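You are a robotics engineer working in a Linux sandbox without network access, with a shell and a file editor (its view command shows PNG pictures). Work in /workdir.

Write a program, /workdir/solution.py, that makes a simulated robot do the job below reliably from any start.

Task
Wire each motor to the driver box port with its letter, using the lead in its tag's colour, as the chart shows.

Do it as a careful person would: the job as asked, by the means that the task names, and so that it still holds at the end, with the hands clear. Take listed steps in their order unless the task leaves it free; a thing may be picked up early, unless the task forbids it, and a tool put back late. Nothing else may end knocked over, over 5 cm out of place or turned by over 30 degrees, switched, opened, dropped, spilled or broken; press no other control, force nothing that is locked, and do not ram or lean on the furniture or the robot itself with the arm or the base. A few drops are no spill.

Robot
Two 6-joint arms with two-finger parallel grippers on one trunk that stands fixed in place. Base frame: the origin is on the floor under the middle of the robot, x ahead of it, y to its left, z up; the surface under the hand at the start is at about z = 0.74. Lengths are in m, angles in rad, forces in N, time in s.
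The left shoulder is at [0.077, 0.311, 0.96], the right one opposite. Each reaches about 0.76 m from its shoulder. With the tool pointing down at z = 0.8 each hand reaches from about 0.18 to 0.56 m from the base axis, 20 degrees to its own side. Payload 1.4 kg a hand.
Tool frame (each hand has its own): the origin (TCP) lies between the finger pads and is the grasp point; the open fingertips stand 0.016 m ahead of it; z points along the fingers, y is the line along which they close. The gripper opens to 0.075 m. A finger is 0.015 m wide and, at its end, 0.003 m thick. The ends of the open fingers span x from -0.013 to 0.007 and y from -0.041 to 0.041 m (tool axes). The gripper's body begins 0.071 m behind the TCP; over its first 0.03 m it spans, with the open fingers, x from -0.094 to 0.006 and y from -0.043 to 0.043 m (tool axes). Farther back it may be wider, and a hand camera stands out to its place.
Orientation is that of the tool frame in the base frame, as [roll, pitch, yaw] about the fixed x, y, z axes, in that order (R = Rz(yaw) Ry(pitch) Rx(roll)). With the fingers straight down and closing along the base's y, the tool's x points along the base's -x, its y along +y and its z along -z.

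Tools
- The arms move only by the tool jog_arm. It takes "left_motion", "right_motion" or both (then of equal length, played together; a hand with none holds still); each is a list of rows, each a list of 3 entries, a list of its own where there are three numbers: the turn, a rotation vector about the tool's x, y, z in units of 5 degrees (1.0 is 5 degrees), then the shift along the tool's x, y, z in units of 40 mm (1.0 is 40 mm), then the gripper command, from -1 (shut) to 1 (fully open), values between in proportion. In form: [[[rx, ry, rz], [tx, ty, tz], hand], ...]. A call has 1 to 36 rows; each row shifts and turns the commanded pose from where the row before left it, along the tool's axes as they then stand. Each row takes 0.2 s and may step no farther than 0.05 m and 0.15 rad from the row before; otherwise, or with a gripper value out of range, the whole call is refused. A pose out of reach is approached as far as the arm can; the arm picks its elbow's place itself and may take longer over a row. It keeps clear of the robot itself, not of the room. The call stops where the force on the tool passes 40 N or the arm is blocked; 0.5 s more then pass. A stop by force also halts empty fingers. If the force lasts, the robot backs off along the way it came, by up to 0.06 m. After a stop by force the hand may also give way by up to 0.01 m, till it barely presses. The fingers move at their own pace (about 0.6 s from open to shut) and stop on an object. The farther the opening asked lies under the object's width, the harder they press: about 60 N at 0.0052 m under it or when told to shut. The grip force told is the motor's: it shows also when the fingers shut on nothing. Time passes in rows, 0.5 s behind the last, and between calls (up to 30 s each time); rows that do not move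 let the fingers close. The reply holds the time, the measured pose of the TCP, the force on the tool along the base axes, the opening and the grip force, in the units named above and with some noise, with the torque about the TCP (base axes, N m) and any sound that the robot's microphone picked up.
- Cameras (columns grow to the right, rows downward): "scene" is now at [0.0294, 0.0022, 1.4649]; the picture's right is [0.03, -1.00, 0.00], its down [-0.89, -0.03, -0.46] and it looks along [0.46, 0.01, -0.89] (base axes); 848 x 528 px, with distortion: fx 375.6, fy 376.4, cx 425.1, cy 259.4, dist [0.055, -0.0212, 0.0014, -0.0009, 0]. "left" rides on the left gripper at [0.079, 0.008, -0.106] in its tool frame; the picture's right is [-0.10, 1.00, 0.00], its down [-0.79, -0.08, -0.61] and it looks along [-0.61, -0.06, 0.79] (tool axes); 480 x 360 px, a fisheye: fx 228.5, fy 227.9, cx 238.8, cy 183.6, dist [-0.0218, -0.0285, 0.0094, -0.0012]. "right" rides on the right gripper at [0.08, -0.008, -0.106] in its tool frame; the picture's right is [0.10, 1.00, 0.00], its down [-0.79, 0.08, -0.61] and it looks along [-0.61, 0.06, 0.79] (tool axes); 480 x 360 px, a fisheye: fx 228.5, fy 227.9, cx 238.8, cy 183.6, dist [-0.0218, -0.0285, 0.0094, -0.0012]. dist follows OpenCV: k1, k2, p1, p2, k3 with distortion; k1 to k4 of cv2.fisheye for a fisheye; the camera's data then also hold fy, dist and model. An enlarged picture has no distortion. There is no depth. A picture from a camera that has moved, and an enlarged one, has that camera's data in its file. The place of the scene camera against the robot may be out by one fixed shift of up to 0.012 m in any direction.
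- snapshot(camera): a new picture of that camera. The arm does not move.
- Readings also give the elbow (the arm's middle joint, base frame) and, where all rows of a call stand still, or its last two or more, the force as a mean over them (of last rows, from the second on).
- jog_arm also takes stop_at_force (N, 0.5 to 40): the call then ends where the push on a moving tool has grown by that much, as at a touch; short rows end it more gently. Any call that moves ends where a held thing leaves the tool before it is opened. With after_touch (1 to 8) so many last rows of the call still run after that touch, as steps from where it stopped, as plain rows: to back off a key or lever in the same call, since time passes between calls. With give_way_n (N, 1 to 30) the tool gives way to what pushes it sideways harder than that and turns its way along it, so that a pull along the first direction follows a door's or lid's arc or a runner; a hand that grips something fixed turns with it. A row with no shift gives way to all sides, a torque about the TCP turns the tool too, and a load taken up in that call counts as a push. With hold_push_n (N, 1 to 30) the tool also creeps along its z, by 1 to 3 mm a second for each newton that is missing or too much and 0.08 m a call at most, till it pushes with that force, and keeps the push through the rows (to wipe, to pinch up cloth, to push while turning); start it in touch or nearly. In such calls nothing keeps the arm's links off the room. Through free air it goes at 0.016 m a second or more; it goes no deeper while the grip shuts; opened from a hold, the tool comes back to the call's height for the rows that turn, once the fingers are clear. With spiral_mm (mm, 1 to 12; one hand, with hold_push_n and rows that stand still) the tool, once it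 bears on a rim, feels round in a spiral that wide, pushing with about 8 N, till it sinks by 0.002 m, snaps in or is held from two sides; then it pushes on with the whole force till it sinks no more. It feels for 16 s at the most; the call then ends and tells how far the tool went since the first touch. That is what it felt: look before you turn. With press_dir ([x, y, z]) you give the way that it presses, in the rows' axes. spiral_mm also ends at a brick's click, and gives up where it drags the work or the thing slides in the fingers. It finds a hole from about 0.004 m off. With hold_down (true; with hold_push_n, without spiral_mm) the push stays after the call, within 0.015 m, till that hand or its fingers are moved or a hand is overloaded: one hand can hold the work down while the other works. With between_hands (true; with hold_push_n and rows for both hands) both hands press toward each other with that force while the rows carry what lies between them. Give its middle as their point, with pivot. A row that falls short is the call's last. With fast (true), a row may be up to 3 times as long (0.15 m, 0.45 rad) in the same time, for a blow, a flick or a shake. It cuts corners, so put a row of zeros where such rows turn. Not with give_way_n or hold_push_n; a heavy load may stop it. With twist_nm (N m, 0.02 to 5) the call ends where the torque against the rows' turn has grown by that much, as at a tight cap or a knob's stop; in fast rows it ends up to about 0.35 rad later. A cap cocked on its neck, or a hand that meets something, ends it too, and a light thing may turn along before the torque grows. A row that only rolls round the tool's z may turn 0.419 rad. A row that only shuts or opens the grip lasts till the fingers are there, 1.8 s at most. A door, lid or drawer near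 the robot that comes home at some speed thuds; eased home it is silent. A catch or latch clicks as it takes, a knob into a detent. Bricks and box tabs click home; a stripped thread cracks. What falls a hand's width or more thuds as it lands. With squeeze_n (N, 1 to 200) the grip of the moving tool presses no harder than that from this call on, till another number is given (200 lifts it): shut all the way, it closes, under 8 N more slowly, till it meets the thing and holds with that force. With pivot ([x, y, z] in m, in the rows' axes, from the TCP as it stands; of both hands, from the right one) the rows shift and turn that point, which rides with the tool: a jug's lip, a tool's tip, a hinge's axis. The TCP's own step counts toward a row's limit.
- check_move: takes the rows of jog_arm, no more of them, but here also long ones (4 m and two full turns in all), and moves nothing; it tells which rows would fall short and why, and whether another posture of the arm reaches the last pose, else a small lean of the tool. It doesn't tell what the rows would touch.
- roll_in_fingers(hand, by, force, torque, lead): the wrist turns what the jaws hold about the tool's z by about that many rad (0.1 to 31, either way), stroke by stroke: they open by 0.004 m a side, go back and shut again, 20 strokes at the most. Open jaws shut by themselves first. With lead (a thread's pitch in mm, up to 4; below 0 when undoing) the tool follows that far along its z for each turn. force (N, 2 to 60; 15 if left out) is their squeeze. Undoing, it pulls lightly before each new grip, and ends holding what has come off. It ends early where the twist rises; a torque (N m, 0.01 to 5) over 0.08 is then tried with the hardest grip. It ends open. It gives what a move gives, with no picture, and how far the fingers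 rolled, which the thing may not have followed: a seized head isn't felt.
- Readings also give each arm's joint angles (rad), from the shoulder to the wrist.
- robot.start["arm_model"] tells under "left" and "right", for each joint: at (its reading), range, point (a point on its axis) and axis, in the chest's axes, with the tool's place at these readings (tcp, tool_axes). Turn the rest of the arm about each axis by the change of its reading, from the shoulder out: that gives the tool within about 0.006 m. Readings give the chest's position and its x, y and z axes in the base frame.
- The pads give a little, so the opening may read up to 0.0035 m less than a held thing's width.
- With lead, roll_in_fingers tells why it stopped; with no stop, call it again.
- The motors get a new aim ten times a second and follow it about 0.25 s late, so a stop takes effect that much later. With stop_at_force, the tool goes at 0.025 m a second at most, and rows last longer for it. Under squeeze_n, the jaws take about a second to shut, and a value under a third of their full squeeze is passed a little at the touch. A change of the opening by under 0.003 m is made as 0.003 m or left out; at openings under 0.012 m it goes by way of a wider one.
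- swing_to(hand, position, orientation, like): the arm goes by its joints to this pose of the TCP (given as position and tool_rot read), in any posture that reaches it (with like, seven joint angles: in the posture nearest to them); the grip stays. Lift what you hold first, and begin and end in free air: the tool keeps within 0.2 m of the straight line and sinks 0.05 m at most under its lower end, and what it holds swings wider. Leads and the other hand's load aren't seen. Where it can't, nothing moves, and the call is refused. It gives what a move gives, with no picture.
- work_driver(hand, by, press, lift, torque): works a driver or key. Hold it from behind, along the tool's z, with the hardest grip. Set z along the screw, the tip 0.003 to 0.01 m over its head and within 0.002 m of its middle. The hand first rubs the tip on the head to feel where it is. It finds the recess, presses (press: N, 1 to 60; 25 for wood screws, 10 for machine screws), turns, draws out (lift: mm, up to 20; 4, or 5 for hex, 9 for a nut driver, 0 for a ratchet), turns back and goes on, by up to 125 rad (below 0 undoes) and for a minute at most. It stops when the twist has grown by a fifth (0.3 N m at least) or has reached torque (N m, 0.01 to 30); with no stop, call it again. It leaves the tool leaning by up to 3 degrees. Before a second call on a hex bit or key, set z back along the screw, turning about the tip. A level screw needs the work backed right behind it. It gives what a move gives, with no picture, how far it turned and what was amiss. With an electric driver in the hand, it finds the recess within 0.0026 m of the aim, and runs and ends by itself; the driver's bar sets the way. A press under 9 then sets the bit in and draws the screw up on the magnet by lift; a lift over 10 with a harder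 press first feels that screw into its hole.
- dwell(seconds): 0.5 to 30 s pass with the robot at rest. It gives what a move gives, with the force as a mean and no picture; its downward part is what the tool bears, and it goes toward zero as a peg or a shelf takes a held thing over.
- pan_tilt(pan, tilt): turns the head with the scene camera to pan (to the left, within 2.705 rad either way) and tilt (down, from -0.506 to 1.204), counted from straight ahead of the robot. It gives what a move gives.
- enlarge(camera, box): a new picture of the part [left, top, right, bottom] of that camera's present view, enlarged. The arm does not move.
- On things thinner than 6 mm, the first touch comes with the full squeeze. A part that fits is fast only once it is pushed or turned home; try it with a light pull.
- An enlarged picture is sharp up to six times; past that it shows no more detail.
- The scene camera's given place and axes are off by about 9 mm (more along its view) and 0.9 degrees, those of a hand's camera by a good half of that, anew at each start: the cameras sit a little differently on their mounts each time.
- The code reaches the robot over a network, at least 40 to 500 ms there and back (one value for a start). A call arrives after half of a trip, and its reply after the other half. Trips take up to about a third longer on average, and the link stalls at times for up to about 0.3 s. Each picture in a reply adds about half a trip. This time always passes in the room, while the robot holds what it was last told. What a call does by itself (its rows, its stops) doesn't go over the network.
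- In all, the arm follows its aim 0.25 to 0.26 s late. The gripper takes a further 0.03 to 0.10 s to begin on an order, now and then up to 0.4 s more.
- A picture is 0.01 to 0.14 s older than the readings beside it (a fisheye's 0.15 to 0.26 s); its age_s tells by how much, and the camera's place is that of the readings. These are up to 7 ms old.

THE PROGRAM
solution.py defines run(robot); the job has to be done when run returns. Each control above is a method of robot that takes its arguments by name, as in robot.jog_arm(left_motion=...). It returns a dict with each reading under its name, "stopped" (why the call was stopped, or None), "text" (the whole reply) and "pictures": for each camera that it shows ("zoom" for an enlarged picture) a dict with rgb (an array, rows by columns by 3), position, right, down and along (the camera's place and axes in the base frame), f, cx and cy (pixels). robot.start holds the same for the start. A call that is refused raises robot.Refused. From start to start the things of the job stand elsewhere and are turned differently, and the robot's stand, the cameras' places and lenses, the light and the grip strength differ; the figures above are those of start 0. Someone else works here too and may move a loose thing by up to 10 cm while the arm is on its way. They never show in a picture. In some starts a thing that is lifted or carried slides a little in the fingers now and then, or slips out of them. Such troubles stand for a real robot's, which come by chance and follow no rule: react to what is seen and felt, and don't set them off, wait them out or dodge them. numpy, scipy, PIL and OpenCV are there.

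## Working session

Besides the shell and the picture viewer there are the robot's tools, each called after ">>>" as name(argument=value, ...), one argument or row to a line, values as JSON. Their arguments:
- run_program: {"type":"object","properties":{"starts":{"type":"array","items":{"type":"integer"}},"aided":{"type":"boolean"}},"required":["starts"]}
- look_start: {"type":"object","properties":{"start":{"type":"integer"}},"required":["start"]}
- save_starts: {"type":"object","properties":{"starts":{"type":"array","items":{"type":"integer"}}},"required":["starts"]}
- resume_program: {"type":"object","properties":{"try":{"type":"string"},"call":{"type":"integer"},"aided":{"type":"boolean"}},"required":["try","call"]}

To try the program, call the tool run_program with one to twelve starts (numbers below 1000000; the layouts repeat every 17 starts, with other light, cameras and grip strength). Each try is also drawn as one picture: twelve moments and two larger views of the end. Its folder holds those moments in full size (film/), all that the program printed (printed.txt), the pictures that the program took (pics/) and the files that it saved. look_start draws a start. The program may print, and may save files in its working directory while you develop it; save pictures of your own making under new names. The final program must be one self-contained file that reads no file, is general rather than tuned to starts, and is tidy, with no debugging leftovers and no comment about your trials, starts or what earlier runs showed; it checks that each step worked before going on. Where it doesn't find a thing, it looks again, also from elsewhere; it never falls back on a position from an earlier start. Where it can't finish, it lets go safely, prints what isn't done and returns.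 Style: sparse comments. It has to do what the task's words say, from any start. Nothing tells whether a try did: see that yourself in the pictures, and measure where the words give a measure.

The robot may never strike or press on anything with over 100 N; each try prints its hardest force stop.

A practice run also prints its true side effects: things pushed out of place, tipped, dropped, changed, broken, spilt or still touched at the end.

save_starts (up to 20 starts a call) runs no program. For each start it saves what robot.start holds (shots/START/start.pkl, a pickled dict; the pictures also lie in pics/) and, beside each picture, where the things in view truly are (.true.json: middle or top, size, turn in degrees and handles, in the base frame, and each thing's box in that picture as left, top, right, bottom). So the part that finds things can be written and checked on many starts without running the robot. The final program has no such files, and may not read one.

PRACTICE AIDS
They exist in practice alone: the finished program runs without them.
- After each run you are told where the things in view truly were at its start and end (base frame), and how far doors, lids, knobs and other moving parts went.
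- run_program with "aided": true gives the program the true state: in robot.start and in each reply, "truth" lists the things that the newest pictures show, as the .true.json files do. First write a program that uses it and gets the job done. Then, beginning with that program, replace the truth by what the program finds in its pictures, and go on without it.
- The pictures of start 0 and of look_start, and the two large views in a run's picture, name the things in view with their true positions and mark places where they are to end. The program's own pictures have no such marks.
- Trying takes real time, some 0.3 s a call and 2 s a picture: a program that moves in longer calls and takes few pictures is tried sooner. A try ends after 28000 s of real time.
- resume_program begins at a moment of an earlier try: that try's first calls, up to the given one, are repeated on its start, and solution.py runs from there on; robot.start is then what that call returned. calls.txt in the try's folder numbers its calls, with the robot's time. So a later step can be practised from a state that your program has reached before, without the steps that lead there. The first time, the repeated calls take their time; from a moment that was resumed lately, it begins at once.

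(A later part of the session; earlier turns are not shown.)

>>> run_program(
  starts=[680,681,682,684,686,688,690,691,693,694,695,696],
  aided=true,
)

```text
start 680: the program ran to its end; ended at 700 s after 512 calls; force stops 0; side effects: none; picture: runs/040_start680/film.png
truly, at the start (base frame, m): red lead middle [0.499, -0.289, 0.743]; red plug middle [0.603, -0.268, 0.746], turned -101.0 degrees; red plug middle [0.591, -0.327, 0.746], turned -101.0 degrees; yellow lead middle [0.294, 0.44, 0.743]; yellow plug middle [0.398, 0.441, 0.746], turned -106.0 degrees; yellow plug middle [0.381, 0.383, 0.746], turned -106.0 degrees; green lead middle [0.346, -0.424, 0.743]; green plug middle [0.449, -0.434, 0.746], turned -79.0 degrees; green plug middle [0.437, -0.376, 0.746], turned -79.0 degrees; blue lead middle [0.473, 0.343, 0.743]; blue plug middle [0.576, 0.326, 0.746], turned -116.0 degrees
truly, at the end (base frame, m): red lead middle [0.362, 0.116, 0.759]; red plug middle [0.447, 0.22, 0.776], turned -90.0 degrees; red plug middle [0.447, 0.019, 0.776], turned -90.0 degrees; yellow lead middle [0.35, 0.1, 0.758]; yellow plug middle [0.447, 0.142, 0.776], turned -90.0 degrees; yellow plug middle [0.447, 0.057, 0.776], turned -90.0 degrees; green lead middle [0.35, -0.098, 0.759]; green plug middle [0.447, -0.142, 0.776], turned -90.0 degrees; green plug middle [0.447, -0.057, 0.776], turned -90.0 degrees; blue lead middle [0.362, -0.12, 0.759]; blue plug middle [0.447, -0.22, 0.776], turned -91.0 degrees; blue plug middle [0.447, -0.019, 0.776], turned -90.0 degrees
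scrambled red
scrambled blue

start 681: the program ran to its end; ended at 488 s after 434 calls; force stops 0; side effects: none; picture: runs/040_start681/film.png
truly, at the start (base frame, m): red lead middle [0.463, -0.404, 0.743]; red plug middle [0.565, -0.389, 0.746], turned -65.0 degrees; yellow lead middle [0.264, 0.36, 0.742]; yellow plug middle [0.356, 0.408, 0.746], turned -79.0 degrees; yellow plug middle [0.367, 0.349, 0.746], turned -79.0 degrees; green lead middle [0.306, -0.51, 0.743]; green plug middle [0.409, -0.5, 0.746], turned -68.0 degrees; green plug middle [0.386, -0.444, 0.747], turned -68.0 degrees; blue lead middle [0.46, 0.27, 0.743]; blue plug middle [0.564, 0.264, 0.746], turned -76.0 degrees; blue plug middle [0.55, 0.322, 0.746], turned -76.0 degrees
truly, at the end (base frame, m): red lead middle [0.362, 0.068, 0.759]; red plug middle [0.447, 0.17, 0.776], turned -90.0 degrees; red plug middle [0.447, -0.031, 0.776], turned -90.0 degrees; yellow lead middle [0.35, 0.05, 0.76]; yellow plug middle [0.447, 0.092, 0.776], turned -90.0 degrees; yellow plug middle [0.447, 0.007, 0.776], turned -90.0 degrees; green lead middle [0.35, -0.149, 0.759]; green plug middle [0.447, -0.192, 0.776], turned -90.0 degrees; green plug middle [0.447, -0.107, 0.776], turned -90.0 degrees; blue lead middle [0.362, -0.17, 0.758]; blue plug middle [0.447, -0.27, 0.776], turned -90.0 degrees; blue plug middle [0.447, -0.069, 0.776], turned -90.0 degrees
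scrambled red
scrambled blue

start 682: the program ran to its end; ended at 679 s after 450 calls; force stops 0; side effects: none; picture: runs/040_start682/film.png
truly, at the start (base frame, m): red lead middle [0.566, -0.311, 0.743]; red plug middle [0.669, -0.287, 0.746], turned -127.0 degrees; red plug middle [0.632, -0.335, 0.746], turned -127.0 degrees; yellow lead middle [0.421, 0.391, 0.743]; yellow plug middle [0.522, 0.414, 0.746], turned -94.0 degrees; yellow plug middle [0.518, 0.354, 0.746], turned -94.0 degrees; green lead middle [0.365, -0.513, 0.743]; green plug middle [0.463, -0.478, 0.746], turned -53.0 degrees; green plug middle [0.427, -0.43, 0.746], turned -53.0 degrees; blue lead middle [0.398, 0.274, 0.743]; blue plug middle [0.497, 0.245, 0.746], turned -89.0 degrees; blue plug middle [0.497, 0.305, 0.746], turned -89.0 degrees
truly, at the end (base frame, m): red lead middle [0.367, 0.056, 0.76]; red plug middle [0.447, 0.17, 0.776], turned -90.0 degrees; red plug middle [0.447, -0.031, 0.776], turned -90.0 degrees; yellow lead middle [0.35, 0.048, 0.759]; yellow plug middle [0.447, 0.092, 0.776], turned -90.0 degrees; yellow plug middle [0.447, 0.007, 0.776], turned -90.0 degrees; green lead middle [0.35, -0.149, 0.759]; green plug middle [0.447, -0.192, 0.776], turned -90.0 degrees; green plug middle [0.447, -0.107, 0.776], turned -90.0 degrees; blue lead middle [0.362, -0.17, 0.759]; blue plug middle [0.447, -0.27, 0.776], turned -90.0 degrees; blue plug middle [0.447, -0.069, 0.776], turned -90.0 degrees
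scrambled red
scrambled yellow
Trying again: the right arm did not get there: stopped in row 6 (right hand): the held thing left the tool; the commanded pose is now the measured one
Trying again: the blue plug is no longer between the fingers

start 684: the program ran to its end; ended at 668 s after 448 calls; force stops 0; side effects: none; picture: runs/040_start684/film.png
truly, at the start (base frame, m): red lead middle [0.578, -0.357, 0.743]; red plug middle [0.673, -0.317, 0.746], turned -84.0 degrees; yellow lead middle [0.272, 0.385, 0.743]; yellow plug middle [0.372, 0.414, 0.746], turned -91.0 degrees; yellow plug middle [0.371, 0.354, 0.746], turned -91.0 degrees; green lead middle [0.404, -0.54, 0.743]; green plug middle [0.507, -0.535, 0.746], turned -70.0 degrees; green plug middle [0.487, -0.478, 0.746], turned -70.0 degrees; blue lead middle [0.43, 0.307, 0.743]; blue plug middle [0.512, 0.249, 0.746], turned -114.0 degrees; blue plug middle [0.536, 0.304, 0.746], turned -114.0 degrees; wiring chart middle [0.663, -0.057, 0.873], turned -91.0 degrees
truly, at the end (base frame, m): red lead middle [0.362, 0.069, 0.761]; red plug middle [0.447, 0.17, 0.776], turned -89.0 degrees; red plug middle [0.447, -0.031, 0.776], turned -90.0 degrees; yellow lead middle [0.35, 0.048, 0.758]; yellow plug middle [0.447, 0.092, 0.776], turned -90.0 degrees; yellow plug middle [0.447, 0.007, 0.776], turned -90.0 degrees; green lead middle [0.35, -0.149, 0.758]; green plug middle [0.447, -0.192, 0.776], turned -90.0 degrees; green plug middle [0.447, -0.107, 0.776], turned -90.0 degrees; blue lead middle [0.362, -0.172, 0.758]; blue plug middle [0.447, -0.27, 0.776], turned -90.0 degrees; blue plug middle [0.447, -0.069, 0.776], turned -90.0 degrees
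scrambled red
scrambled blue

start 686: the program ran to its end; ended at 672 s after 567 calls; force stops 0; side effects: none; picture: runs/040_start686/film.png
truly, at the start (base frame, m): red lead middle [0.512, -0.297, 0.744]; red plug middle [0.609, -0.266, 0.746], turned -89.0 degrees; red plug middle [0.613, -0.318, 0.746], turned -85.0 degrees; yellow lead middle [0.446, 0.399, 0.743]; yellow plug middle [0.526, 0.465, 0.746], turned -68.0 degrees; yellow plug middle [0.549, 0.409, 0.746], turned -68.0 degrees; green lead middle [0.484, -0.358, 0.744]; green plug middle [0.556, -0.432, 0.746], turned -119.0 degrees; green plug middle [0.586, -0.379, 0.747], turned -118.0 degrees; blue lead middle [0.558, 0.284, 0.743]; blue plug middle [0.664, 0.265, 0.746], turned -75.0 degrees; blue plug middle [0.649, 0.322, 0.746], turned -75.0 degrees
truly, at the end (base frame, m): red lead middle [0.414, 0.117, 0.758]; red plug middle [0.497, 0.22, 0.776], turned -90.0 degrees; red plug middle [0.497, 0.019, 0.776], turned -90.0 degrees; yellow lead middle [0.4, 0.1, 0.759]; yellow plug middle [0.497, 0.142, 0.776], turned -90.0 degrees; yellow plug middle [0.497, 0.057, 0.776], turned -90.0 degrees; green lead middle [0.4, -0.099, 0.758]; green plug middle [0.497, -0.142, 0.776], turned -90.0 degrees; green plug middle [0.497, -0.057, 0.776], turned -90.0 degrees; blue lead middle [0.412, -0.115, 0.759]; blue plug middle [0.497, -0.22, 0.776], turned -90.0 degrees; blue plug middle [0.497, -0.019, 0.776], turned -90.0 degrees
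scrambled red
scrambled blue
Trying again: the fingers do not get around the green plug
Trying again: the fingers do not get around the green plug

start 688: the program ran to its end; ended at 540 s after 448 calls; force stops 0; side effects: none; picture: runs/040_start688/film.png
truly, at the start (base frame, m): red lead middle [0.395, -0.217, 0.743]; red plug middle [0.493, -0.183, 0.746], turned -87.0 degrees; red plug middle [0.496, -0.243, 0.746], turned -87.0 degrees; yellow lead middle [0.443, 0.468, 0.743]; yellow plug middle [0.512, 0.545, 0.746], turned -59.0 degrees; yellow plug middle [0.544, 0.494, 0.746], turned -59.0 degrees; green lead middle [0.357, -0.35, 0.743]; green plug middle [0.452, -0.389, 0.746], turned -95.0 degrees; green plug middle [0.458, -0.329, 0.746], turned -95.0 degrees; blue lead middle [0.583, 0.383, 0.743]; blue plug middle [0.689, 0.382, 0.746], turned -69.0 degrees; blue plug middle [0.667, 0.438, 0.746], turned -69.0 degrees
truly, at the end (base frame, m): red lead middle [0.362, 0.219, 0.759]; red plug middle [0.447, 0.32, 0.776], turned -90.0 degrees; red plug middle [0.447, 0.119, 0.776], turned -90.0 degrees; yellow lead middle [0.35, 0.199, 0.759]; yellow plug middle [0.447, 0.242, 0.776], turned -90.0 degrees; yellow plug middle [0.447, 0.157, 0.776], turned -90.0 degrees; green lead middle [0.35, 0.0, 0.759]; green plug middle [0.447, -0.042, 0.776], turned -90.0 degrees; green plug middle [0.447, 0.043, 0.776], turned -90.0 degrees; blue lead middle [0.362, -0.017, 0.759]; blue plug middle [0.447, -0.12, 0.776], turned -90.0 degrees; blue plug middle [0.447, 0.081, 0.776], turned -90.0 degrees
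scrambled red
scrambled blue

start 690: the program ran to its end; ended at 977 s after 760 calls; force stops 1, the hardest at 40 N; side effects: none; picture: runs/040_start690/film.png
truly, at the start (base frame, m): red lead middle [0.567, -0.348, 0.743]; red plug middle [0.663, -0.306, 0.746], turned -119.0 degrees; red plug middle [0.633, -0.358, 0.746], turned -119.0 degrees; yellow lead middle [0.41, 0.277, 0.743]; yellow plug middle [0.493, 0.341, 0.746], turned -70.0 degrees; yellow plug middle [0.514, 0.284, 0.746], turned -70.0 degrees; green lead middle [0.464, -0.456, 0.743]; green plug middle [0.522, -0.541, 0.746], turned -129.0 degrees; green plug middle [0.56, -0.494, 0.746], turned -129.0 degrees; blue lead middle [0.511, 0.161, 0.744]; blue plug middle [0.563, 0.072, 0.746], turned -88.0 degrees; blue plug middle [0.561, 0.132, 0.746], turned -88.0 degrees; wiring chart middle [0.709, -0.01, 0.873], turned -93.0 degrees
truly, at the end (base frame, m): red lead middle [0.369, 0.003, 0.76]; red plug middle [0.447, 0.12, 0.776], turned -90.0 degrees; red plug middle [0.447, -0.081, 0.776], turned -91.0 degrees; yellow lead middle [0.35, -0.002, 0.759]; yellow plug middle [0.447, 0.042, 0.776], turned -90.0 degrees; yellow plug middle [0.447, -0.043, 0.776], turned -90.0 degrees; green lead middle [0.35, -0.2, 0.759]; green plug middle [0.447, -0.242, 0.776], turned -90.0 degrees; green plug middle [0.447, -0.157, 0.776], turned -90.0 degrees; blue lead middle [0.375, -0.201, 0.76]; blue plug middle [0.447, -0.32, 0.776], turned -90.0 degrees; blue plug middle [0.446, -0.12, 0.776], turned -86.0 degrees
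scrambled red
Trying again: the left arm did not get there: stopped in row 13 (left hand): the held thing left the tool; the commanded pose is now the measured one
Trying again: the right arm did not get there: stopped in row 1 (right hand): the held thing left the tool; the commanded pose is now the measured one

start 691: the program ran to its end; ended at 510 s after 418 calls; force stops 0; side effects: none; picture: runs/040_start691/film.png
truly, at the start (base frame, m): red lead middle [0.496, -0.357, 0.743]; red plug middle [0.578, -0.304, 0.746], turned -64.0 degrees; red plug middle [0.604, -0.358, 0.746], turned -64.0 degrees; yellow lead middle [0.351, 0.483, 0.743]; yellow plug middle [0.455, 0.479, 0.746], turned -109.0 degrees; yellow plug middle [0.436, 0.423, 0.746], turned -109.0 degrees; green lead middle [0.349, -0.415, 0.743]; green plug middle [0.444, -0.456, 0.746], turned -96.0 degrees; green plug middle [0.45, -0.396, 0.746], turned -96.0 degrees; blue lead middle [0.421, 0.322, 0.743]; blue plug middle [0.525, 0.316, 0.746], turned -76.0 degrees; blue plug middle [0.511, 0.375, 0.746], turned -76.0 degrees
truly, at the end (base frame, m): red lead middle [0.363, 0.123, 0.759]; red plug middle [0.447, 0.22, 0.776], turned -89.0 degrees; red plug middle [0.447, 0.019, 0.776], turned -90.0 degrees; yellow lead middle [0.35, 0.098, 0.759]; yellow plug middle [0.447, 0.142, 0.776], turned -90.0 degrees; yellow plug middle [0.447, 0.057, 0.776], turned -90.0 degrees; green lead middle [0.35, -0.098, 0.759]; green plug middle [0.447, -0.142, 0.776], turned -90.0 degrees; green plug middle [0.447, -0.057, 0.776], turned -90.0 degrees; blue lead middle [0.362, -0.119, 0.759]; blue plug middle [0.447, -0.22, 0.776], turned -91.0 degrees; blue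 plug middle [0.447, -0.019, 0.776], turned -90.0 degrees
scrambled red
scrambled blue

start 693: the program ran to its end; ended at 518 s after 438 calls; force stops 0; side effects: none; picture: runs/040_start693/film.png
truly, at the start (base frame, m): red lead middle [0.447, -0.259, 0.744]; red plug middle [0.554, -0.269, 0.746], turned -120.0 degrees; red plug middle [0.523, -0.321, 0.746], turned -120.0 degrees; yellow lead middle [0.373, 0.372, 0.743]; yellow plug middle [0.476, 0.377, 0.746], turned -104.0 degrees; yellow plug middle [0.461, 0.319, 0.746], turned -104.0 degrees; green lead middle [0.425, -0.487, 0.743]; green plug middle [0.526, -0.465, 0.746], turned -61.0 degrees; green plug middle [0.497, -0.413, 0.746], turned -61.0 degrees; blue lead middle [0.591, 0.332, 0.743]; blue plug middle [0.683, 0.283, 0.746], turned -101.0 degrees; blue plug middle [0.695, 0.342, 0.746], turned -101.0 degrees
truly, at the end (base frame, m): red lead middle [0.363, 0.113, 0.76]; red plug middle [0.447, 0.22, 0.776], turned -90.0 degrees; red plug middle [0.447, 0.019, 0.776], turned -91.0 degrees; yellow lead middle [0.35, 0.098, 0.759]; yellow plug middle [0.447, 0.142, 0.776], turned -90.0 degrees; yellow plug middle [0.447, 0.057, 0.776], turned -90.0 degrees; green lead middle [0.35, -0.099, 0.759]; green plug middle [0.447, -0.142, 0.776], turned -90.0 degrees; green plug middle [0.447, -0.057, 0.776], turned -90.0 degrees; blue lead middle [0.362, -0.12, 0.759]; blue plug middle [0.447, -0.22, 0.776], turned -90.0 degrees; blue plug middle [0.447, -0.019, 0.776], turned -90.0 degrees
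scrambled blue

start 694: the program ran to its end; ended at 1705 s after 1690 calls; force stops 0; side effects: none; picture: runs/040_start694/film.png
truly, at the start (base frame, m): red lead middle [0.467, -0.358, 0.743]; red plug middle [0.544, -0.335, 0.746], turned -62.0 degrees; red plug middle [0.572, -0.388, 0.746], turned -62.0 degrees; yellow lead middle [0.449, 0.45, 0.743]; yellow plug middle [0.552, 0.44, 0.746], turned -113.0 degrees; yellow plug middle [0.529, 0.384, 0.746], turned -113.0 degrees; green lead middle [0.318, -0.424, 0.743]; green plug middle [0.421, -0.431, 0.746], turned -77.0 degrees; green plug middle [0.407, -0.372, 0.747], turned -77.0 degrees; blue lead middle [0.585, 0.286, 0.743]; blue plug middle [0.687, 0.269, 0.746], turned -83.0 degrees; blue plug middle [0.679, 0.329, 0.746], turned -83.0 degrees
truly, at the end (base frame, m): red lead middle [0.403, -0.346, 0.748]; red plug middle [0.476, -0.308, 0.746], turned -53.0 degrees; red plug middle [0.512, -0.37, 0.748], turned -63.0 degrees; yellow lead middle [0.35, 0.1, 0.759]; yellow plug middle [0.447, 0.142, 0.776], turned -90.0 degrees; yellow plug middle [0.447, 0.057, 0.776], turned -90.0 degrees; green lead middle [0.318, -0.424, 0.743]; green plug middle [0.421, -0.431, 0.746], turned -77.0 degrees; green plug middle [0.407, -0.372, 0.747], turned -77.0 degrees; blue lead middle [0.339, -0.09, 0.751]; blue plug middle [0.393, -0.219, 0.746], turned -136.0 degrees; blue plug middle [0.447, -0.019, 0.776], turned -90.0 degrees
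gers do not get around the red plug
Trying again: the fingers do not get around the red plug
Trying again: the fingers do not get around the red plug
Trying again: the fingers do not get around the red plug
Trying again: the fingers do not get around the red plug
Trying again: the fingers do not get around the blue plug
Trying again: the fingers do not get around the blue plug
Trying again: the fingers do not get around the blue plug
Trying again: the fingers do not get around the blue plug
Trying again: the blue plug is held badly
Trying again: the blue plug is held badly
Trying again: the fingers do not get around the blue plug
Trying again: the blue plug did not go into its socket
Trying again: the blue plug did not go into its socket
Trying again: the blue plug did not go into its socket
Trying again: the fingers missed the red cable
Trying again: the fingers missed the red cable
Trying again: the fingers missed the red cable
Trying again: the fingers missed the red cable
Trying again: the fingers do not get around the green plug
Trying again: the fingers missed the green cable
Trying again: the fingers do not get around the red plug
Trying again: the fingers do not get around the red plug
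Trying again: the fingers missed the red cable
Trying again: the fingers do not get around the red plug
Trying again: the fingers do not get around the red plug
Trying again: the fingers missed the red cable
Trying again: the fingers do not get around the blue plug
Trying again: the fingers do not get around the blue plug
Trying again: the fingers missed the blue cable
Trying again: the fingers do not get around the blue plug
Trying again: the fingers do not get around the blue plug
Trying again: the fingers missed the blue cable
Trying again: the fingers do not get around the green plug
Trying again: the fingers do not get around the green plug
Trying again: the fingers missed the green cable
Trying again: the fingers do not get around the green plug
Trying again: the fingers do not get around the green plug
Trying again: the fingers missed the green cable
Trying again: the fingers do not get around the green plug
Trying again: the fingers do not get around the green plug
Trying again: the fingers do not get around the green plug
Trying again: the fingers do not get around the red plug
Not done: motor X is not wired to port X with the red lead.
Not done: motor Z is not wired to port Z with the green lead.
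Not done: motor E is not wired to port E with the blue lead.

start 695: the program ran to its end; ended at 789 s after 500 calls; force stops 1, the hardest at 40 N; side effects: none; picture: runs/040_start695/film.png
truly, at the start (base frame, m): red lead middle [0.537, -0.317, 0.744]; red plug middle [0.613, -0.248, 0.746], turned -64.0 degrees; red plug middle [0.639, -0.302, 0.746], turned -64.0 degrees; yellow lead middle [0.436, 0.363, 0.743]; yellow plug middle [0.54, 0.366, 0.746], turned -105.0 degrees; yellow plug middle [0.524, 0.308, 0.746], turned -105.0 degrees; green lead middle [0.485, -0.355, 0.743]; green plug middle [0.586, -0.373, 0.746], turned -83.0 degrees; green plug middle [0.579, -0.313, 0.746], turned -83.0 degrees; blue lead middle [0.566, 0.351, 0.745]; blue plug middle [0.667, 0.321, 0.746], turned -84.0 degrees; blue plug middle [0.66, 0.381, 0.746], turned -84.0 degrees
truly, at the end (base frame, m): red lead middle [0.412, 0.119, 0.759]; red plug middle [0.497, 0.22, 0.776], turned -90.0 degrees; red plug middle [0.497, 0.019, 0.776], turned -90.0 degrees; yellow lead middle [0.4, 0.098, 0.759]; yellow plug middle [0.497, 0.142, 0.776], turned -90.0 degrees; yellow plug middle [0.497, 0.057, 0.776], turned -90.0 degrees; green lead middle [0.4, -0.099, 0.759]; green plug middle [0.497, -0.142, 0.776], turned -90.0 degrees; green plug middle [0.497, -0.057, 0.776], turned -90.0 degrees; blue lead middle [0.412, -0.116, 0.757]; blue plug middle [0.497, -0.22, 0.776], turned -90.0 degrees; blue plug middle [0.497, -0.019, 0.776], turned -90.0 degrees
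scrambled red
scrambled blue

start 696: the program ran to its end; ended at 578 s after 424 calls; force stops 0; side effects: none; picture: runs/040_start696/film.png
truly, at the start (base frame, m): red lead middle [0.499, -0.329, 0.744]; red plug middle [0.607, -0.307, 0.746], turned -116.0 degrees; red plug middle [0.58, -0.361, 0.746], turned -116.0 degrees; yellow lead middle [0.362, 0.322, 0.744]; yellow plug middle [0.464, 0.32, 0.746], turned -108.0 degrees; yellow plug middle [0.448, 0.263, 0.747], turned -110.0 degrees; green lead middle [0.485, -0.4, 0.743]; green plug middle [0.559, -0.472, 0.746], turned -118.0 degrees; green plug middle [0.586, -0.419, 0.746], turned -118.0 degrees; blue lead middle [0.431, 0.287, 0.743]; blue plug middle [0.516, 0.229, 0.746], turned -107.0 degrees; blue plug middle [0.535, 0.286, 0.746], turned -108.0 degrees
truly, at the end (base frame, m): red lead middle [0.366, 0.058, 0.759]; red plug middle [0.447, 0.17, 0.776], turned -90.0 degrees; red plug middle [0.447, -0.031, 0.776], turned -90.0 degrees; yellow lead middle [0.35, 0.049, 0.759]; yellow plug middle [0.447, 0.092, 0.776], turned -90.0 degrees; yellow plug middle [0.447, 0.007, 0.776], turned -90.0 degrees; green lead middle [0.35, -0.15, 0.759]; green plug middle [0.447, -0.192, 0.776], turned -90.0 degrees; green plug middle [0.447, -0.107, 0.776], turned -90.0 degrees; blue lead middle [0.362, -0.17, 0.759]; blue plug middle [0.447, -0.27, 0.776], turned -90.0 degrees; blue plug middle [0.447, -0.069, 0.776], turned -90.0 degrees
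scrambled green
scrambled blue
```

```bash
cd /workdir && cp solution.py tmp/debug_040.py && cp tmp/final_034.py solution.py && ls runs | tail -15 && head -80 runs/040_start694/log.txt
```

```text
039_start623
039_start624
039_start626
040_start680
040_start681
040_start682
040_start684
040_start686
040_start688
040_start690
040_start691
040_start693
040_start694
040_start695
040_start696
[5 6s] rig [466.3 -10.5 749.3] [-0.  -0.5 -0. ] 0.86 1005 ('Y', 'X', 'E', 'Z') ('X', 'Y', 'Z', 'E') ('red', 'yellow', 'green', 'blue')
[8 10s]  wide rig 0.63 374
[9 10s]  rig 0.85 181 moved at socket [ 1.   0.3 -0.5]
[9 10s]   offset [10.1  0.1 -2.6] [-3.7  3.1 -1.5]
[13 17s]  wide rig 0.64 390
[14 17s]  rig 0.86 189 moved at socket [ 0.8  0.3 -0.4]
[14 17s]   offset [ 7.9 -5.7  3.1] [-0.4 -2.6 -1.4]
[17 21s] plug red [  84.7 -335.     6.3] [-0.   0.9 26.8] 0.96 0.95
[17 21s] plug red [ 112.6 -388.2    6.3] [ 0.3  1.  27. ] 0.97 0.97
[18 21s] SCRAMBLE red
[18 21s] TOW red right [ -38.7 -313.6   16. ] [180.  15. 170.] [ -55.3 -312.7   56.7] [177.7   0.9 171.3] [-108.1 -304.6   19. ] [180.   15.  174.2] [-108.1 -304.6   19. ] [180.   15.  174.2]
[20 27s]  cable [2.1 6.6 2. ]
[24 33s]  gripped 0.0032 [-1.9  3.  -1.5] [-0.7 -0.4 -0.1] 11.7
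[30 40s] plug yellow [ 68.8 384.6   6.3] [ -0.    0.1 -22.5] 0.98 0.96
[30 40s] plug yellow [ 91.7 440.    6.4] [ -0.2  -0.3 -22.8] 0.94 0.95
[30 40s] plug blue [219.1 329.5   6.3] [ 2.3 -0.3  8.9] 0.86 0.93
[30 40s] plug blue [226.9 270.    6.3] [ 2.2 -0.3  8.8] 0.76 0.93
[31 40s] SCRAMBLE blue
[31 40s] TOW blue left [ 66.9 303.   16. ] [-180.    15.  -144.8] [ 60.7 326.1  59.3] [ 171.6    3.3 -154.2] [ 19.9 396.4  59.3] [ 171.6    3.3 -173.3] [ 13.5 399.7  19. ] [-180.    15.  -171.9]
[33 49s]  cable [-0.8  3.3  2. ]
[37 55s]  gripped 0.0032 [-1.1 -0.8 -2.6] [ 0.2 -0.3 -0.1] 12.0
[43 62s] CHECKPOINT 43 
[43 62s] plug red [  16.3 -308.1    6.3] [-0.2  0.6 35.9] 0.97 0.97
[43 62s] plug red [  53.9 -371.5    6.3] [ 1.   1.7 30.4] 0.91 0.95
[44 62s] plug green [ -38.7 -430.9    6.3] [-0.3 -0.  13.4] 0.89 0.86
[44 62s] plug green [ -52.7 -372.3    6.4] [-0.4 -0.3 12.7] 0.89 0.84
[44 62s] plug green [ -38.7 -430.9    6.3] [-0.3 -0.  13.4] 0.89 0.86
[44 62s] plug green [ -52.7 -372.3    6.4] [-0.4 -0.3 12.7] 0.89 0.84
[45 62s] check right hand would fall short: row 2 (row 2: the arm would meet the robot's body; short by 0.028 m and 0.0 rad; another posture of the arm reaches the last pose)
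[46 62s] TOW green right [-182.4 -464.7   16. ] [-180.   15.  169.] [-176.4 -480.9   58. ] [-171.8    3.2  176.8] [-189.9 -540.7   58. ] [-171.8    3.2 -169.1] [-207.4 -567.2   19. ] [-180.    15.  -168.3]
[48 69s]  cable [ 5.  14.2  2. ]
[52 75s]  gripped 0.0025 [ -7.1   2.1 -30.8] [-0.4  0.2  0. ] 0.1
[52 75s] SETBACK the fingers missed the green cable 
[59 82s] CHECKPOINT 59 
[59 82s] plug red [  16.2 -308.1    6.3] [-0.1  0.3 36.1] 0.96 0.96
[59 82s] plug red [  53.9 -371.5    6.3] [ 0.5  1.5 30.7] 0.92 0.96
[59 82s] plug green [ -38.8 -430.9    6.3] [-0.1 -0.1 13.5] 0.91 0.87
[59 82s] plug green [ -52.7 -372.3    6.4] [-0.4 -0.3 12.6] 0.89 0.84
[60 82s] CARRY red right None [  16.2 -308.1    6.5] [ 0.   0.  36.1] [  16.2 -308.1   55. ] [ 0.   0.  36.1] [ -10.4 -308.1   55. ] [ 0.   0.  36.1] [ -72.6 -308.1   55. ] [ 0.   0.  36.1] [ -80.  -178.1   55. ] [ 0.  0. 25.] [ -80.  -178.1   23. ] [ 0.  0. 25.] [ -80.  -178.1    8. ] [ 0.  0. 25.]
[62 88s]  seen [ 8.5  9.6 -1.1] [ 2.8 -2.2  1. ] 1.00 0.96
[64 90s]  plug 1.00 0.95 [ 2.7 -1.8 36.8] miss [ 2.6  3.9 40.9]
[69 94s]  plug 0.99 0.92 [ 2.6 -2.  36.7] miss [ 2.1  3.7 11.2]
[74 98s]  plug 0.99 0.91 [ 2.5 -2.  36.6] miss [-0.1 -0.1 11.7]
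[79 102s]  plug 1.00 0.91 [ 2.5 -2.  36.7] miss [ 0.1 -0.2 11.6]
[83 105s] SETBACK the fingers do not get around the red plug 
[86 108s] CHECKPOINT 86 
[86 108s] plug red [  16.2 -308.1    6.3] [-0.1  0.4 36. ] 0.96 0.96
[86 108s] plug red [  53.9 -371.5    6.3] [ 1.   1.7 30.4] 0.91 0.95
[86 108s] plug green [ -38.8 -430.8    6.3] [-0.  -0.  13.5] 0.90 0.86
[86 108s] plug green [ -52.7 -372.3    6.4] [-0.4 -0.1 12.6] 0.89 0.84
[87 108s] CARRY red right None [  16.2 -308.1    6.5] [ 0.  0. 36.] [  16.2 -308.1   55. ] [ 0.  0. 36.] [ -10.5 -308.1   55. ] [ 0.  0. 36.] [ -72.7 -308.1   55. ] [ 0.  0. 36.] [ -80.  -178.1   55. ] [ 0.  0. 25.] [ -80.  -178.1   23. ] [ 0.  0. 25.] [ -80.  -178.1    8. ] [ 0.  0. 25.]
[89 115s]  seen [ 8.7  9.9 -1.1] [ 2.6 -2.2  1. ] 1.00 0.97
[91 117s]  plug 1.00 0.96 [ 2.7 -1.8 36.9] miss [ 4.5  3.4 40.2]
[96 121s]  plug 1.00 0.92 [ 2.6 -2.  36.6] miss [ 2.   3.8 11.5]
[101 125s]  plug 1.00 0.89 [ 2.5 -2.1 36.6] miss [ 0.3  0.5 11.8]
[106 129s]  plug 0.99 0.90 [ 2.5 -1.9 36.6] miss [ 0.2  0.6 11.8]
[110 132s] SETBACK the fingers do not get around the red plug 
[113 135s] CHECKPOINT 113 
[113 135s] plug red [  16.3 -308.1    6.3] [-0.2  0.7 35.7] 0.96 0.97
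[113 135s] plug red [  53.8 -371.5    6.3] [ 0.4  1.3 30.8] 0.88 0.95
[113 135s] plug green [ -38.8 -430.9    6.3] [-0.1 -0.1 13.6] 0.89 0.86
[113 135s] plug green [ -52.7 -372.3    6.4] [-0.6 -0.2 12.5] 0.89 0.85
[114 135s] CARRY red right None [  16.3 -308.1    6.5] [ 0.   0.  35.7] [  16.3 -308.1   55. ] [ 0.   0.  35.7] [ -10.4 -308.1   55. ] [ 0.   0.  35.7] [ -72.6 -308.1   55. ] [ 0.   0.  35.7] [ -80.  -178.1   55. ] [ 0.  0. 25.] [ -80.  -178.1   23. ] [ 0.  0. 25.] [ -80.  -178.1    8. ] [ 0.  0. 25.]
[116 142s]  seen [ 8.4  9.8 -0.9] [ 2.8 -2.2  1.5] 1.00 0.96
[118 144s]  plug 1.00 0.93 [ 2.8 -1.8 36.9] miss [ 2.8  3.3 40. ]
[123 148s]  plug 0.99 0.90 [ 2.7 -1.9 36.7] miss [ 3.6  2.7 11.5]
[128 152s]  plug 0.99 0.90 [ 2.5 -2.  36.6] miss [-0.2  0.3 10.4]
[133 156s]  plug 0.99 0.90 [ 2.4 -2.1 36.7] miss [-0.6  0.3 10.3]
[137 160s] SETBACK the fingers do not get around the red plug 
[140 163s] CHECKPOINT 140 
[140 163s] plug red [  16.2 -308.1    6.3] [-0.1  0.4 36. ] 0.95 0.96
[140 163s] plug red [  53.8 -371.5    6.4] [ 0.5  1.4 30.7] 0.92 0.95
[140 163s] plug green [ -38.8 -430.9    6.3] [-0.2 -0.1 13.6] 0.89 0.86
[140 163s] plug green [ -52.8 -372.3    6.4] [-0.5 -0.2 12.6] 0.89 0.85
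[141 163s] CARRY red right None [  16.2 -308.1    6.5] [ 0.  0. 36.] [  16.2 -308.1   55. ] [ 0.  0. 36.] [ -10.4 -308.1   55. ] [ 0.  0. 36.] [ -72.6 -308.1   55. ] [ 0.  0. 36.] [ -80.  -178.1   55. ] [ 0.  0. 25.] [ -80.  -178.1   23. ] [ 0.  0. 25.] [ -80.  -178.1    8. ] [ 0.  0. 25.]
[143 170s]  seen [ 7.9  8.6 -1.3] [ 2.8 -2.1  1.1] 1.00 0.96
[145 171s]  plug 1.00 0.95 [ 2.8 -1.9 36.8] miss [ 3.5  4.  39.7]
[150 176s]  plug 1.00 0.93 [ 2.7 -2.  36.7] miss [ 2.   2.  11.6]
[155 180s]  plug 0.99 0.91 [ 2.6 -2.  36.8] miss [ 0.1 -0.  11.6]
[160 183s]  plug 0.99 0.90 [ 2.5 -2.  36.9] miss [ 0.2  0.1 11.5]
```

```bash
cd /workdir && wc -l src/* && cat src/e_hand.py
```

```text
   12 src/0_head.py
  167 src/a_geom.py
  182 src/b_edges.py
  145 src/c_models.py
  170 src/d_leads.py
   56 src/d_scene.py
  229 src/e_hand.py
  155 src/f_bench.py
  360 src/g_plan.py
  340 src/h_job.py
 1816 total
JOINTS = [0, 1, 3, 4, 5, 6]
STIFFNESS = np.array([80.0, 80.0, 80.0, 10.0, 10.0, 10.0])  # N m per rad
DOWNWARD = np.diag([-1.0, 1.0, -1.0])


class Setback(Exception):
    """A step did not go as planned, so the scene has to be looked at anew."""


def leaning(yaw, lean):
    """The tool pointing down and forward by lean, with its camera behind it."""
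    return turn([0, 0, yaw]) @ turn([0, -lean, 0]) @ DOWNWARD


def lifted(frame, height):
    return pose(at=(0, 0, height)) @ frame


def between(start, end, share):
    rot = start[:3, :3] @ turn(share * turn_of(start[:3, :3].T @ end[:3, :3]))
    return pose(rot, start[:3, 3] + share * (end[:3, 3] - start[:3, 3]))


def gap(start, end):
    return norm(end[:3, 3] - start[:3, 3]), norm(turn_of(start[:3, :3].T @ end[:3, :3]))


class Arm:
    def __init__(self, start, side):
        model = start["arm_model"][side]
        chest = pose(np.array(start["chest axes"]).T, start["chest position"])
        self.home = np.array(model["at"])[JOINTS]
        self.limits = np.array(model["range"])[JOINTS]
        self.points = apply(chest, np.array(model["point"])[JOINTS])
        self.axes = unit(np.array(model["axis"])[JOINTS] @ chest[:3, :3].T)
        self.tool = chest @ pose(turn(turn_of(np.array(model["tool_axes"]).T)), model["tcp"])

    def forward(self, angles):
        frame, points, axes = np.eye(4), [], []
        for point, axis, rot in zip(self.points, self.axes, turn(self.axes * (angles - self.home)[:, None])):
            points.append(apply(frame, point))
            axes.append(frame[:3, :3] @ axis)
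            frame = frame @ pose(rot, point - rot @ point)
        return frame @ self.tool, np.array(points), np.array(axes)

    def solve(self, target, angles=None):
        """Joint angles for a tool pose, or None where it is out of reach."""
        if angles is None:
            toward = target[:2, 3] - self.points[0, :2]
            swing = np.arctan2(toward[1], toward[0]) * self.axes[0, 2]
            angles = np.array([swing, 0.6, 1.8, 0.4, 1.57, 0.0])
        for _ in range(25):
            frame, points, axes = self.forward(angles)
            miss = np.r_[target[:3, 3] - frame[:3, 3], 0.3 * turn_of(target[:3, :3] @ frame[:3, :3].T)]
            if norm(miss) < 2e-5:
                return angles
            jacobian = np.r_[np.cross(axes, frame[:3, 3] - points).T, 0.3 * axes.T]
            change = jacobian.T @ np.linalg.solve(jacobian @ jacobian.T + 1e-5 * np.eye(6), miss)
            angles = np.clip(angles + change * min(1.0, 0.6 / np.abs(change).max()), *self.limits.T)
        return None

    def ease(self, target):
        """How far (rad) the pose keeps from the joints' ends and a stretched elbow; below 0 out of reach."""
        angles = self.solve(target)
        if angles is None:
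            return -1.0
        room = np.minimum(angles - self.limits[:, 0], self.limits[:, 1] - angles)
        return float(min(3 * room.min(), angles[2] - 0.35))


class Hand:
    """One arm. Poses given to it are true ones; its readings are off by offset and skew."""

    def __init__(self, robot, side):
        self.robot, self.side = robot, side
        self.sign = 1 if side == "left" else -1
        self.arm = Arm(robot.start, side)
        self.read(robot.start)
        self.aim = self.sensed.copy()
        self.order = min(self.opening, FULL_OPENING)
        self.camera = inverse(self.sensed) @ camera_pose(robot.start["pictures"][side])
        self.offset, self.skew, self.lag = np.zeros(3), np.eye(3), np.zeros(3)
        self.held, self.strayed = None, False
        self.rest = pose(leaning(0, 0.3), (0.2, self.sign * 0.53, 1.0))
        self.gate = pose(leaning(0, 0.2), (0.37, self.sign * 0.33, 0.94))
        self.lens = View(robot.start["pictures"][side])

    def read(self, reply):
        self.reply = reply
        rot = Rotation.from_euler("xyz", reply[self.side + "_tool_rot"]).as_matrix()
        self.sensed = pose(rot, reply[self.side + "_position"])
        self.opening, self.squeeze = reply[self.side + "_gripper_width"], reply[self.side + "_grip_force"]

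    @property
    def tool(self):
        return pose(self.sensed[:3, :3] @ self.skew, self.sensed[:3, 3] + self.offset)

    def as_read(self, tool):
        return pose(tool[:3, :3] @ self.skew.T, tool[:3, 3] - self.offset)

    def learn(self, tool):
        """Takes in the tool's true pose as a picture showed it."""
        self.skew = self.sensed[:3, :3].T @ tool[:3, :3]
        self.offset = tool[:3, 3] - self.sensed[:3, 3]

    def rows(self, aims):
        grip = float(np.clip(2 * self.order / FULL_OPENING - 1, -1, 1))
        steps = [inverse(start) @ end for start, end in zip([self.aim] + aims, aims)]
        rows = [[(turn_of(step[:3, :3]) / np.radians(5)).tolist(), (step[:3, 3] / 0.04).tolist(), grip]
                for step in steps]
        return {self.side + "_motion": rows}

    def jog(self, aims, may_stop=False):
        """Plays a row for each aim, or several where one would be too long; returns what was heard."""
        steps, heard = [], ""
        for start, aim in zip([self.aim] + aims, aims):
            count = max(1, int(np.ceil(np.max(np.divide(gap(start, aim), (0.049, 0.145))))))
            steps += [between(start, aim, (i + 1) / count) for i in range(count)]
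        for first in range(0, len(steps), 36):
            batch = steps[first:first + 36]
            reply = self.robot.jog_arm(**self.rows(batch))
            self.read(reply)
            self.aim, heard = batch[-1], heard + str(reply.get("heard", ""))
            if reply["stopped"] or "out of reach" in reply["text"]:
                self.read(self.robot.dwell(seconds=0.6))
                self.aim, self.lag, self.strayed = self.sensed, np.zeros(3), True
                if may_stop:
                    break
                raise Setback(f"the {self.side} arm did not get there: {reply['stopped'] or 'out of reach'}")
        return heard

    def round_body(self, tool):
        """The stops between the hand's rest and a pose that keep the arm off the trunk."""
        return [self.gate] if self.sign * tool[1, 3] < 0.3 else []

    def could_go(self, *tools):
        """Asks the robot whether the hand can go from rest through these poses and back."""
        stops = (*self.round_body(tools[0]), *tools, *self.round_body(tools[-1]), self.rest)
        aims = [self.as_read(tool) for tool in stops]
        try:
            return "fall short" not in self.robot.check_move(**self.rows(aims))["text"]
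        except self.robot.Refused:
            return False

    def park(self):
        if gap(self.sensed, self.rest)[0] > 0.05:
            with suppress(Setback):
                raised = lifted(self.tool, max(0.0, TABLE_Z + 0.1 - self.tool[2, 3]))
                self.move(raised, *self.round_body(self.tool), self.rest)
        if self.strayed:
            self.read(self.robot.swing_to(hand=self.side, position=self.rest[:3, 3].tolist(),
                                          orientation=Rotation.from_matrix(self.rest[:3, :3]).as_euler("xyz").tolist(),
                                          like=np.insert(self.arm.solve(self.rest), 2, 0).tolist()))
            self.strayed = bool(self.reply["stopped"])
            self.aim = self.sensed if self.strayed else self.rest

    def move(self, *tools, speed=0.24, may_stop=False):
        """Goes through true tool poses on straight lines, starting and ending gently."""
        stops = [self.aim] + [self.as_read(tool) for tool in tools]
        lengths = [max(shift / (0.2 * speed), angle / min(0.14, 0.8 * speed), 1e-6)
                   for shift, angle in itertools.starmap(gap, zip(stops, stops[1:]))]
        marks = np.r_[0, np.cumsum(lengths)]
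        count = int(np.ceil(marks[-1] + (1.5 if marks[-1] > 1 else 0)))
        pace = np.minimum(np.minimum(np.arange(count), np.arange(count)[::-1]) * 0.4 + 0.45, 1)
        aims = []
        for mark in np.cumsum(pace) / pace.sum() * marks[-1]:
            leg = min(np.searchsorted(marks, mark), len(lengths)) - 1
            aims.append(between(stops[leg], stops[leg + 1], (mark - marks[leg]) / lengths[leg]))
        self.lag = np.zeros(3)
        self.jog(aims, may_stop)
        if self.strayed:  # after a stop, only a rest in free air tells where the command lies
            self.aim = self.sensed

    def creep(self, tool, tolerance=np.inf):
        """A short step, with the command led by as much as the soft joints have stayed behind."""
        for _ in range(4):
            goal = pose(at=self.lag) @ self.as_read(tool)
            count = int(gap(self.aim, goal)[0] / 0.008) + 1
            self.jog([between(self.aim, goal, (i + 1) / count) for i in range(count)])
            miss = tool[:3, 3] - self.tool[:3, 3]
            self.lag = np.clip(self.lag + 0.75 * miss, -0.012, 0.012)
            if norm(miss) < tolerance:
                break

    def pressing(self, tool, force, point):
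        """The aim at which the joints, bent by a force at point, leave the tool in its pose."""
        angles = self.arm.solve(self.as_read(tool))
        if angles is None:
            raise Setback("the socket is out of reach")
        _, points, axes = self.arm.forward(angles)
        torques = np.cross(axes, point - self.offset - points) @ force
        return pose(at=self.lag) @ self.arm.forward(angles + torques / STIFFNESS)[0]

    def set_opening(self, opening):
        self.order = opening
        self.jog([self.aim], may_stop=True)

    def can_reach(self, *tools):
        return all(self.arm.ease(self.as_read(tool)) > 0.12 for tool in tools)

    def view(self, picture):
        view = View(picture, self.tool @ self.camera)
        for hull in hand_hulls(self.opening):
            block(view, apply(self.tool, hull), 0.8 * MM)
        return view

    def look(self):
        return self.view(self.robot.snapshot(camera=self.side)["pictures"][self.side])

    def look_closely(self, point, half_width):
        self.lens.camera = self.tool @ self.camera
        middle = np.clip(self.lens.project(point), 60, self.lens.size - 60)
        half = np.clip(half_width * self.lens.focal[0] / norm(point - self.lens.eye), 30, 120)
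        box = np.r_[np.maximum(middle - half, 0), np.minimum(middle + half, self.lens.size)]
        return self.view(self.robot.enlarge(camera=self.side, box=[int(v) for v in box])["pictures"]["zoom"])

    def find_fingers(self):
        """Corrects the camera's place on the tool from where it sees the fingertips."""
        view = self.look_closely(apply(self.tool, APEX), self.opening / 2 + 0.025)
        view.camera, view.blocked = self.camera, 0 * view.blocked
        parts = [(finger_edges(self.opening), "grey")]
        toward = unit(APEX - view.eye)
        across = unit(np.cross(toward, FRONT))
        shifts = grid(np.arange(-20, 21, 2), np.arange(-13, 14), np.arange(-13, 14)) * MM
        frame = best_shift(view, parts, np.eye(4), shifts @ [toward, across, np.cross(toward, across)], 0.7 * MM)
        fit = fit_model(view, lambda eye: parts, frame, [0.01] * 3 + [0.004] * 3, stages=(2, 1.4, 1, 1))
        if fit.share > 0.7:
            self.camera = inverse(fit.frame) @ self.camera
        return fit.share > 0.7
```

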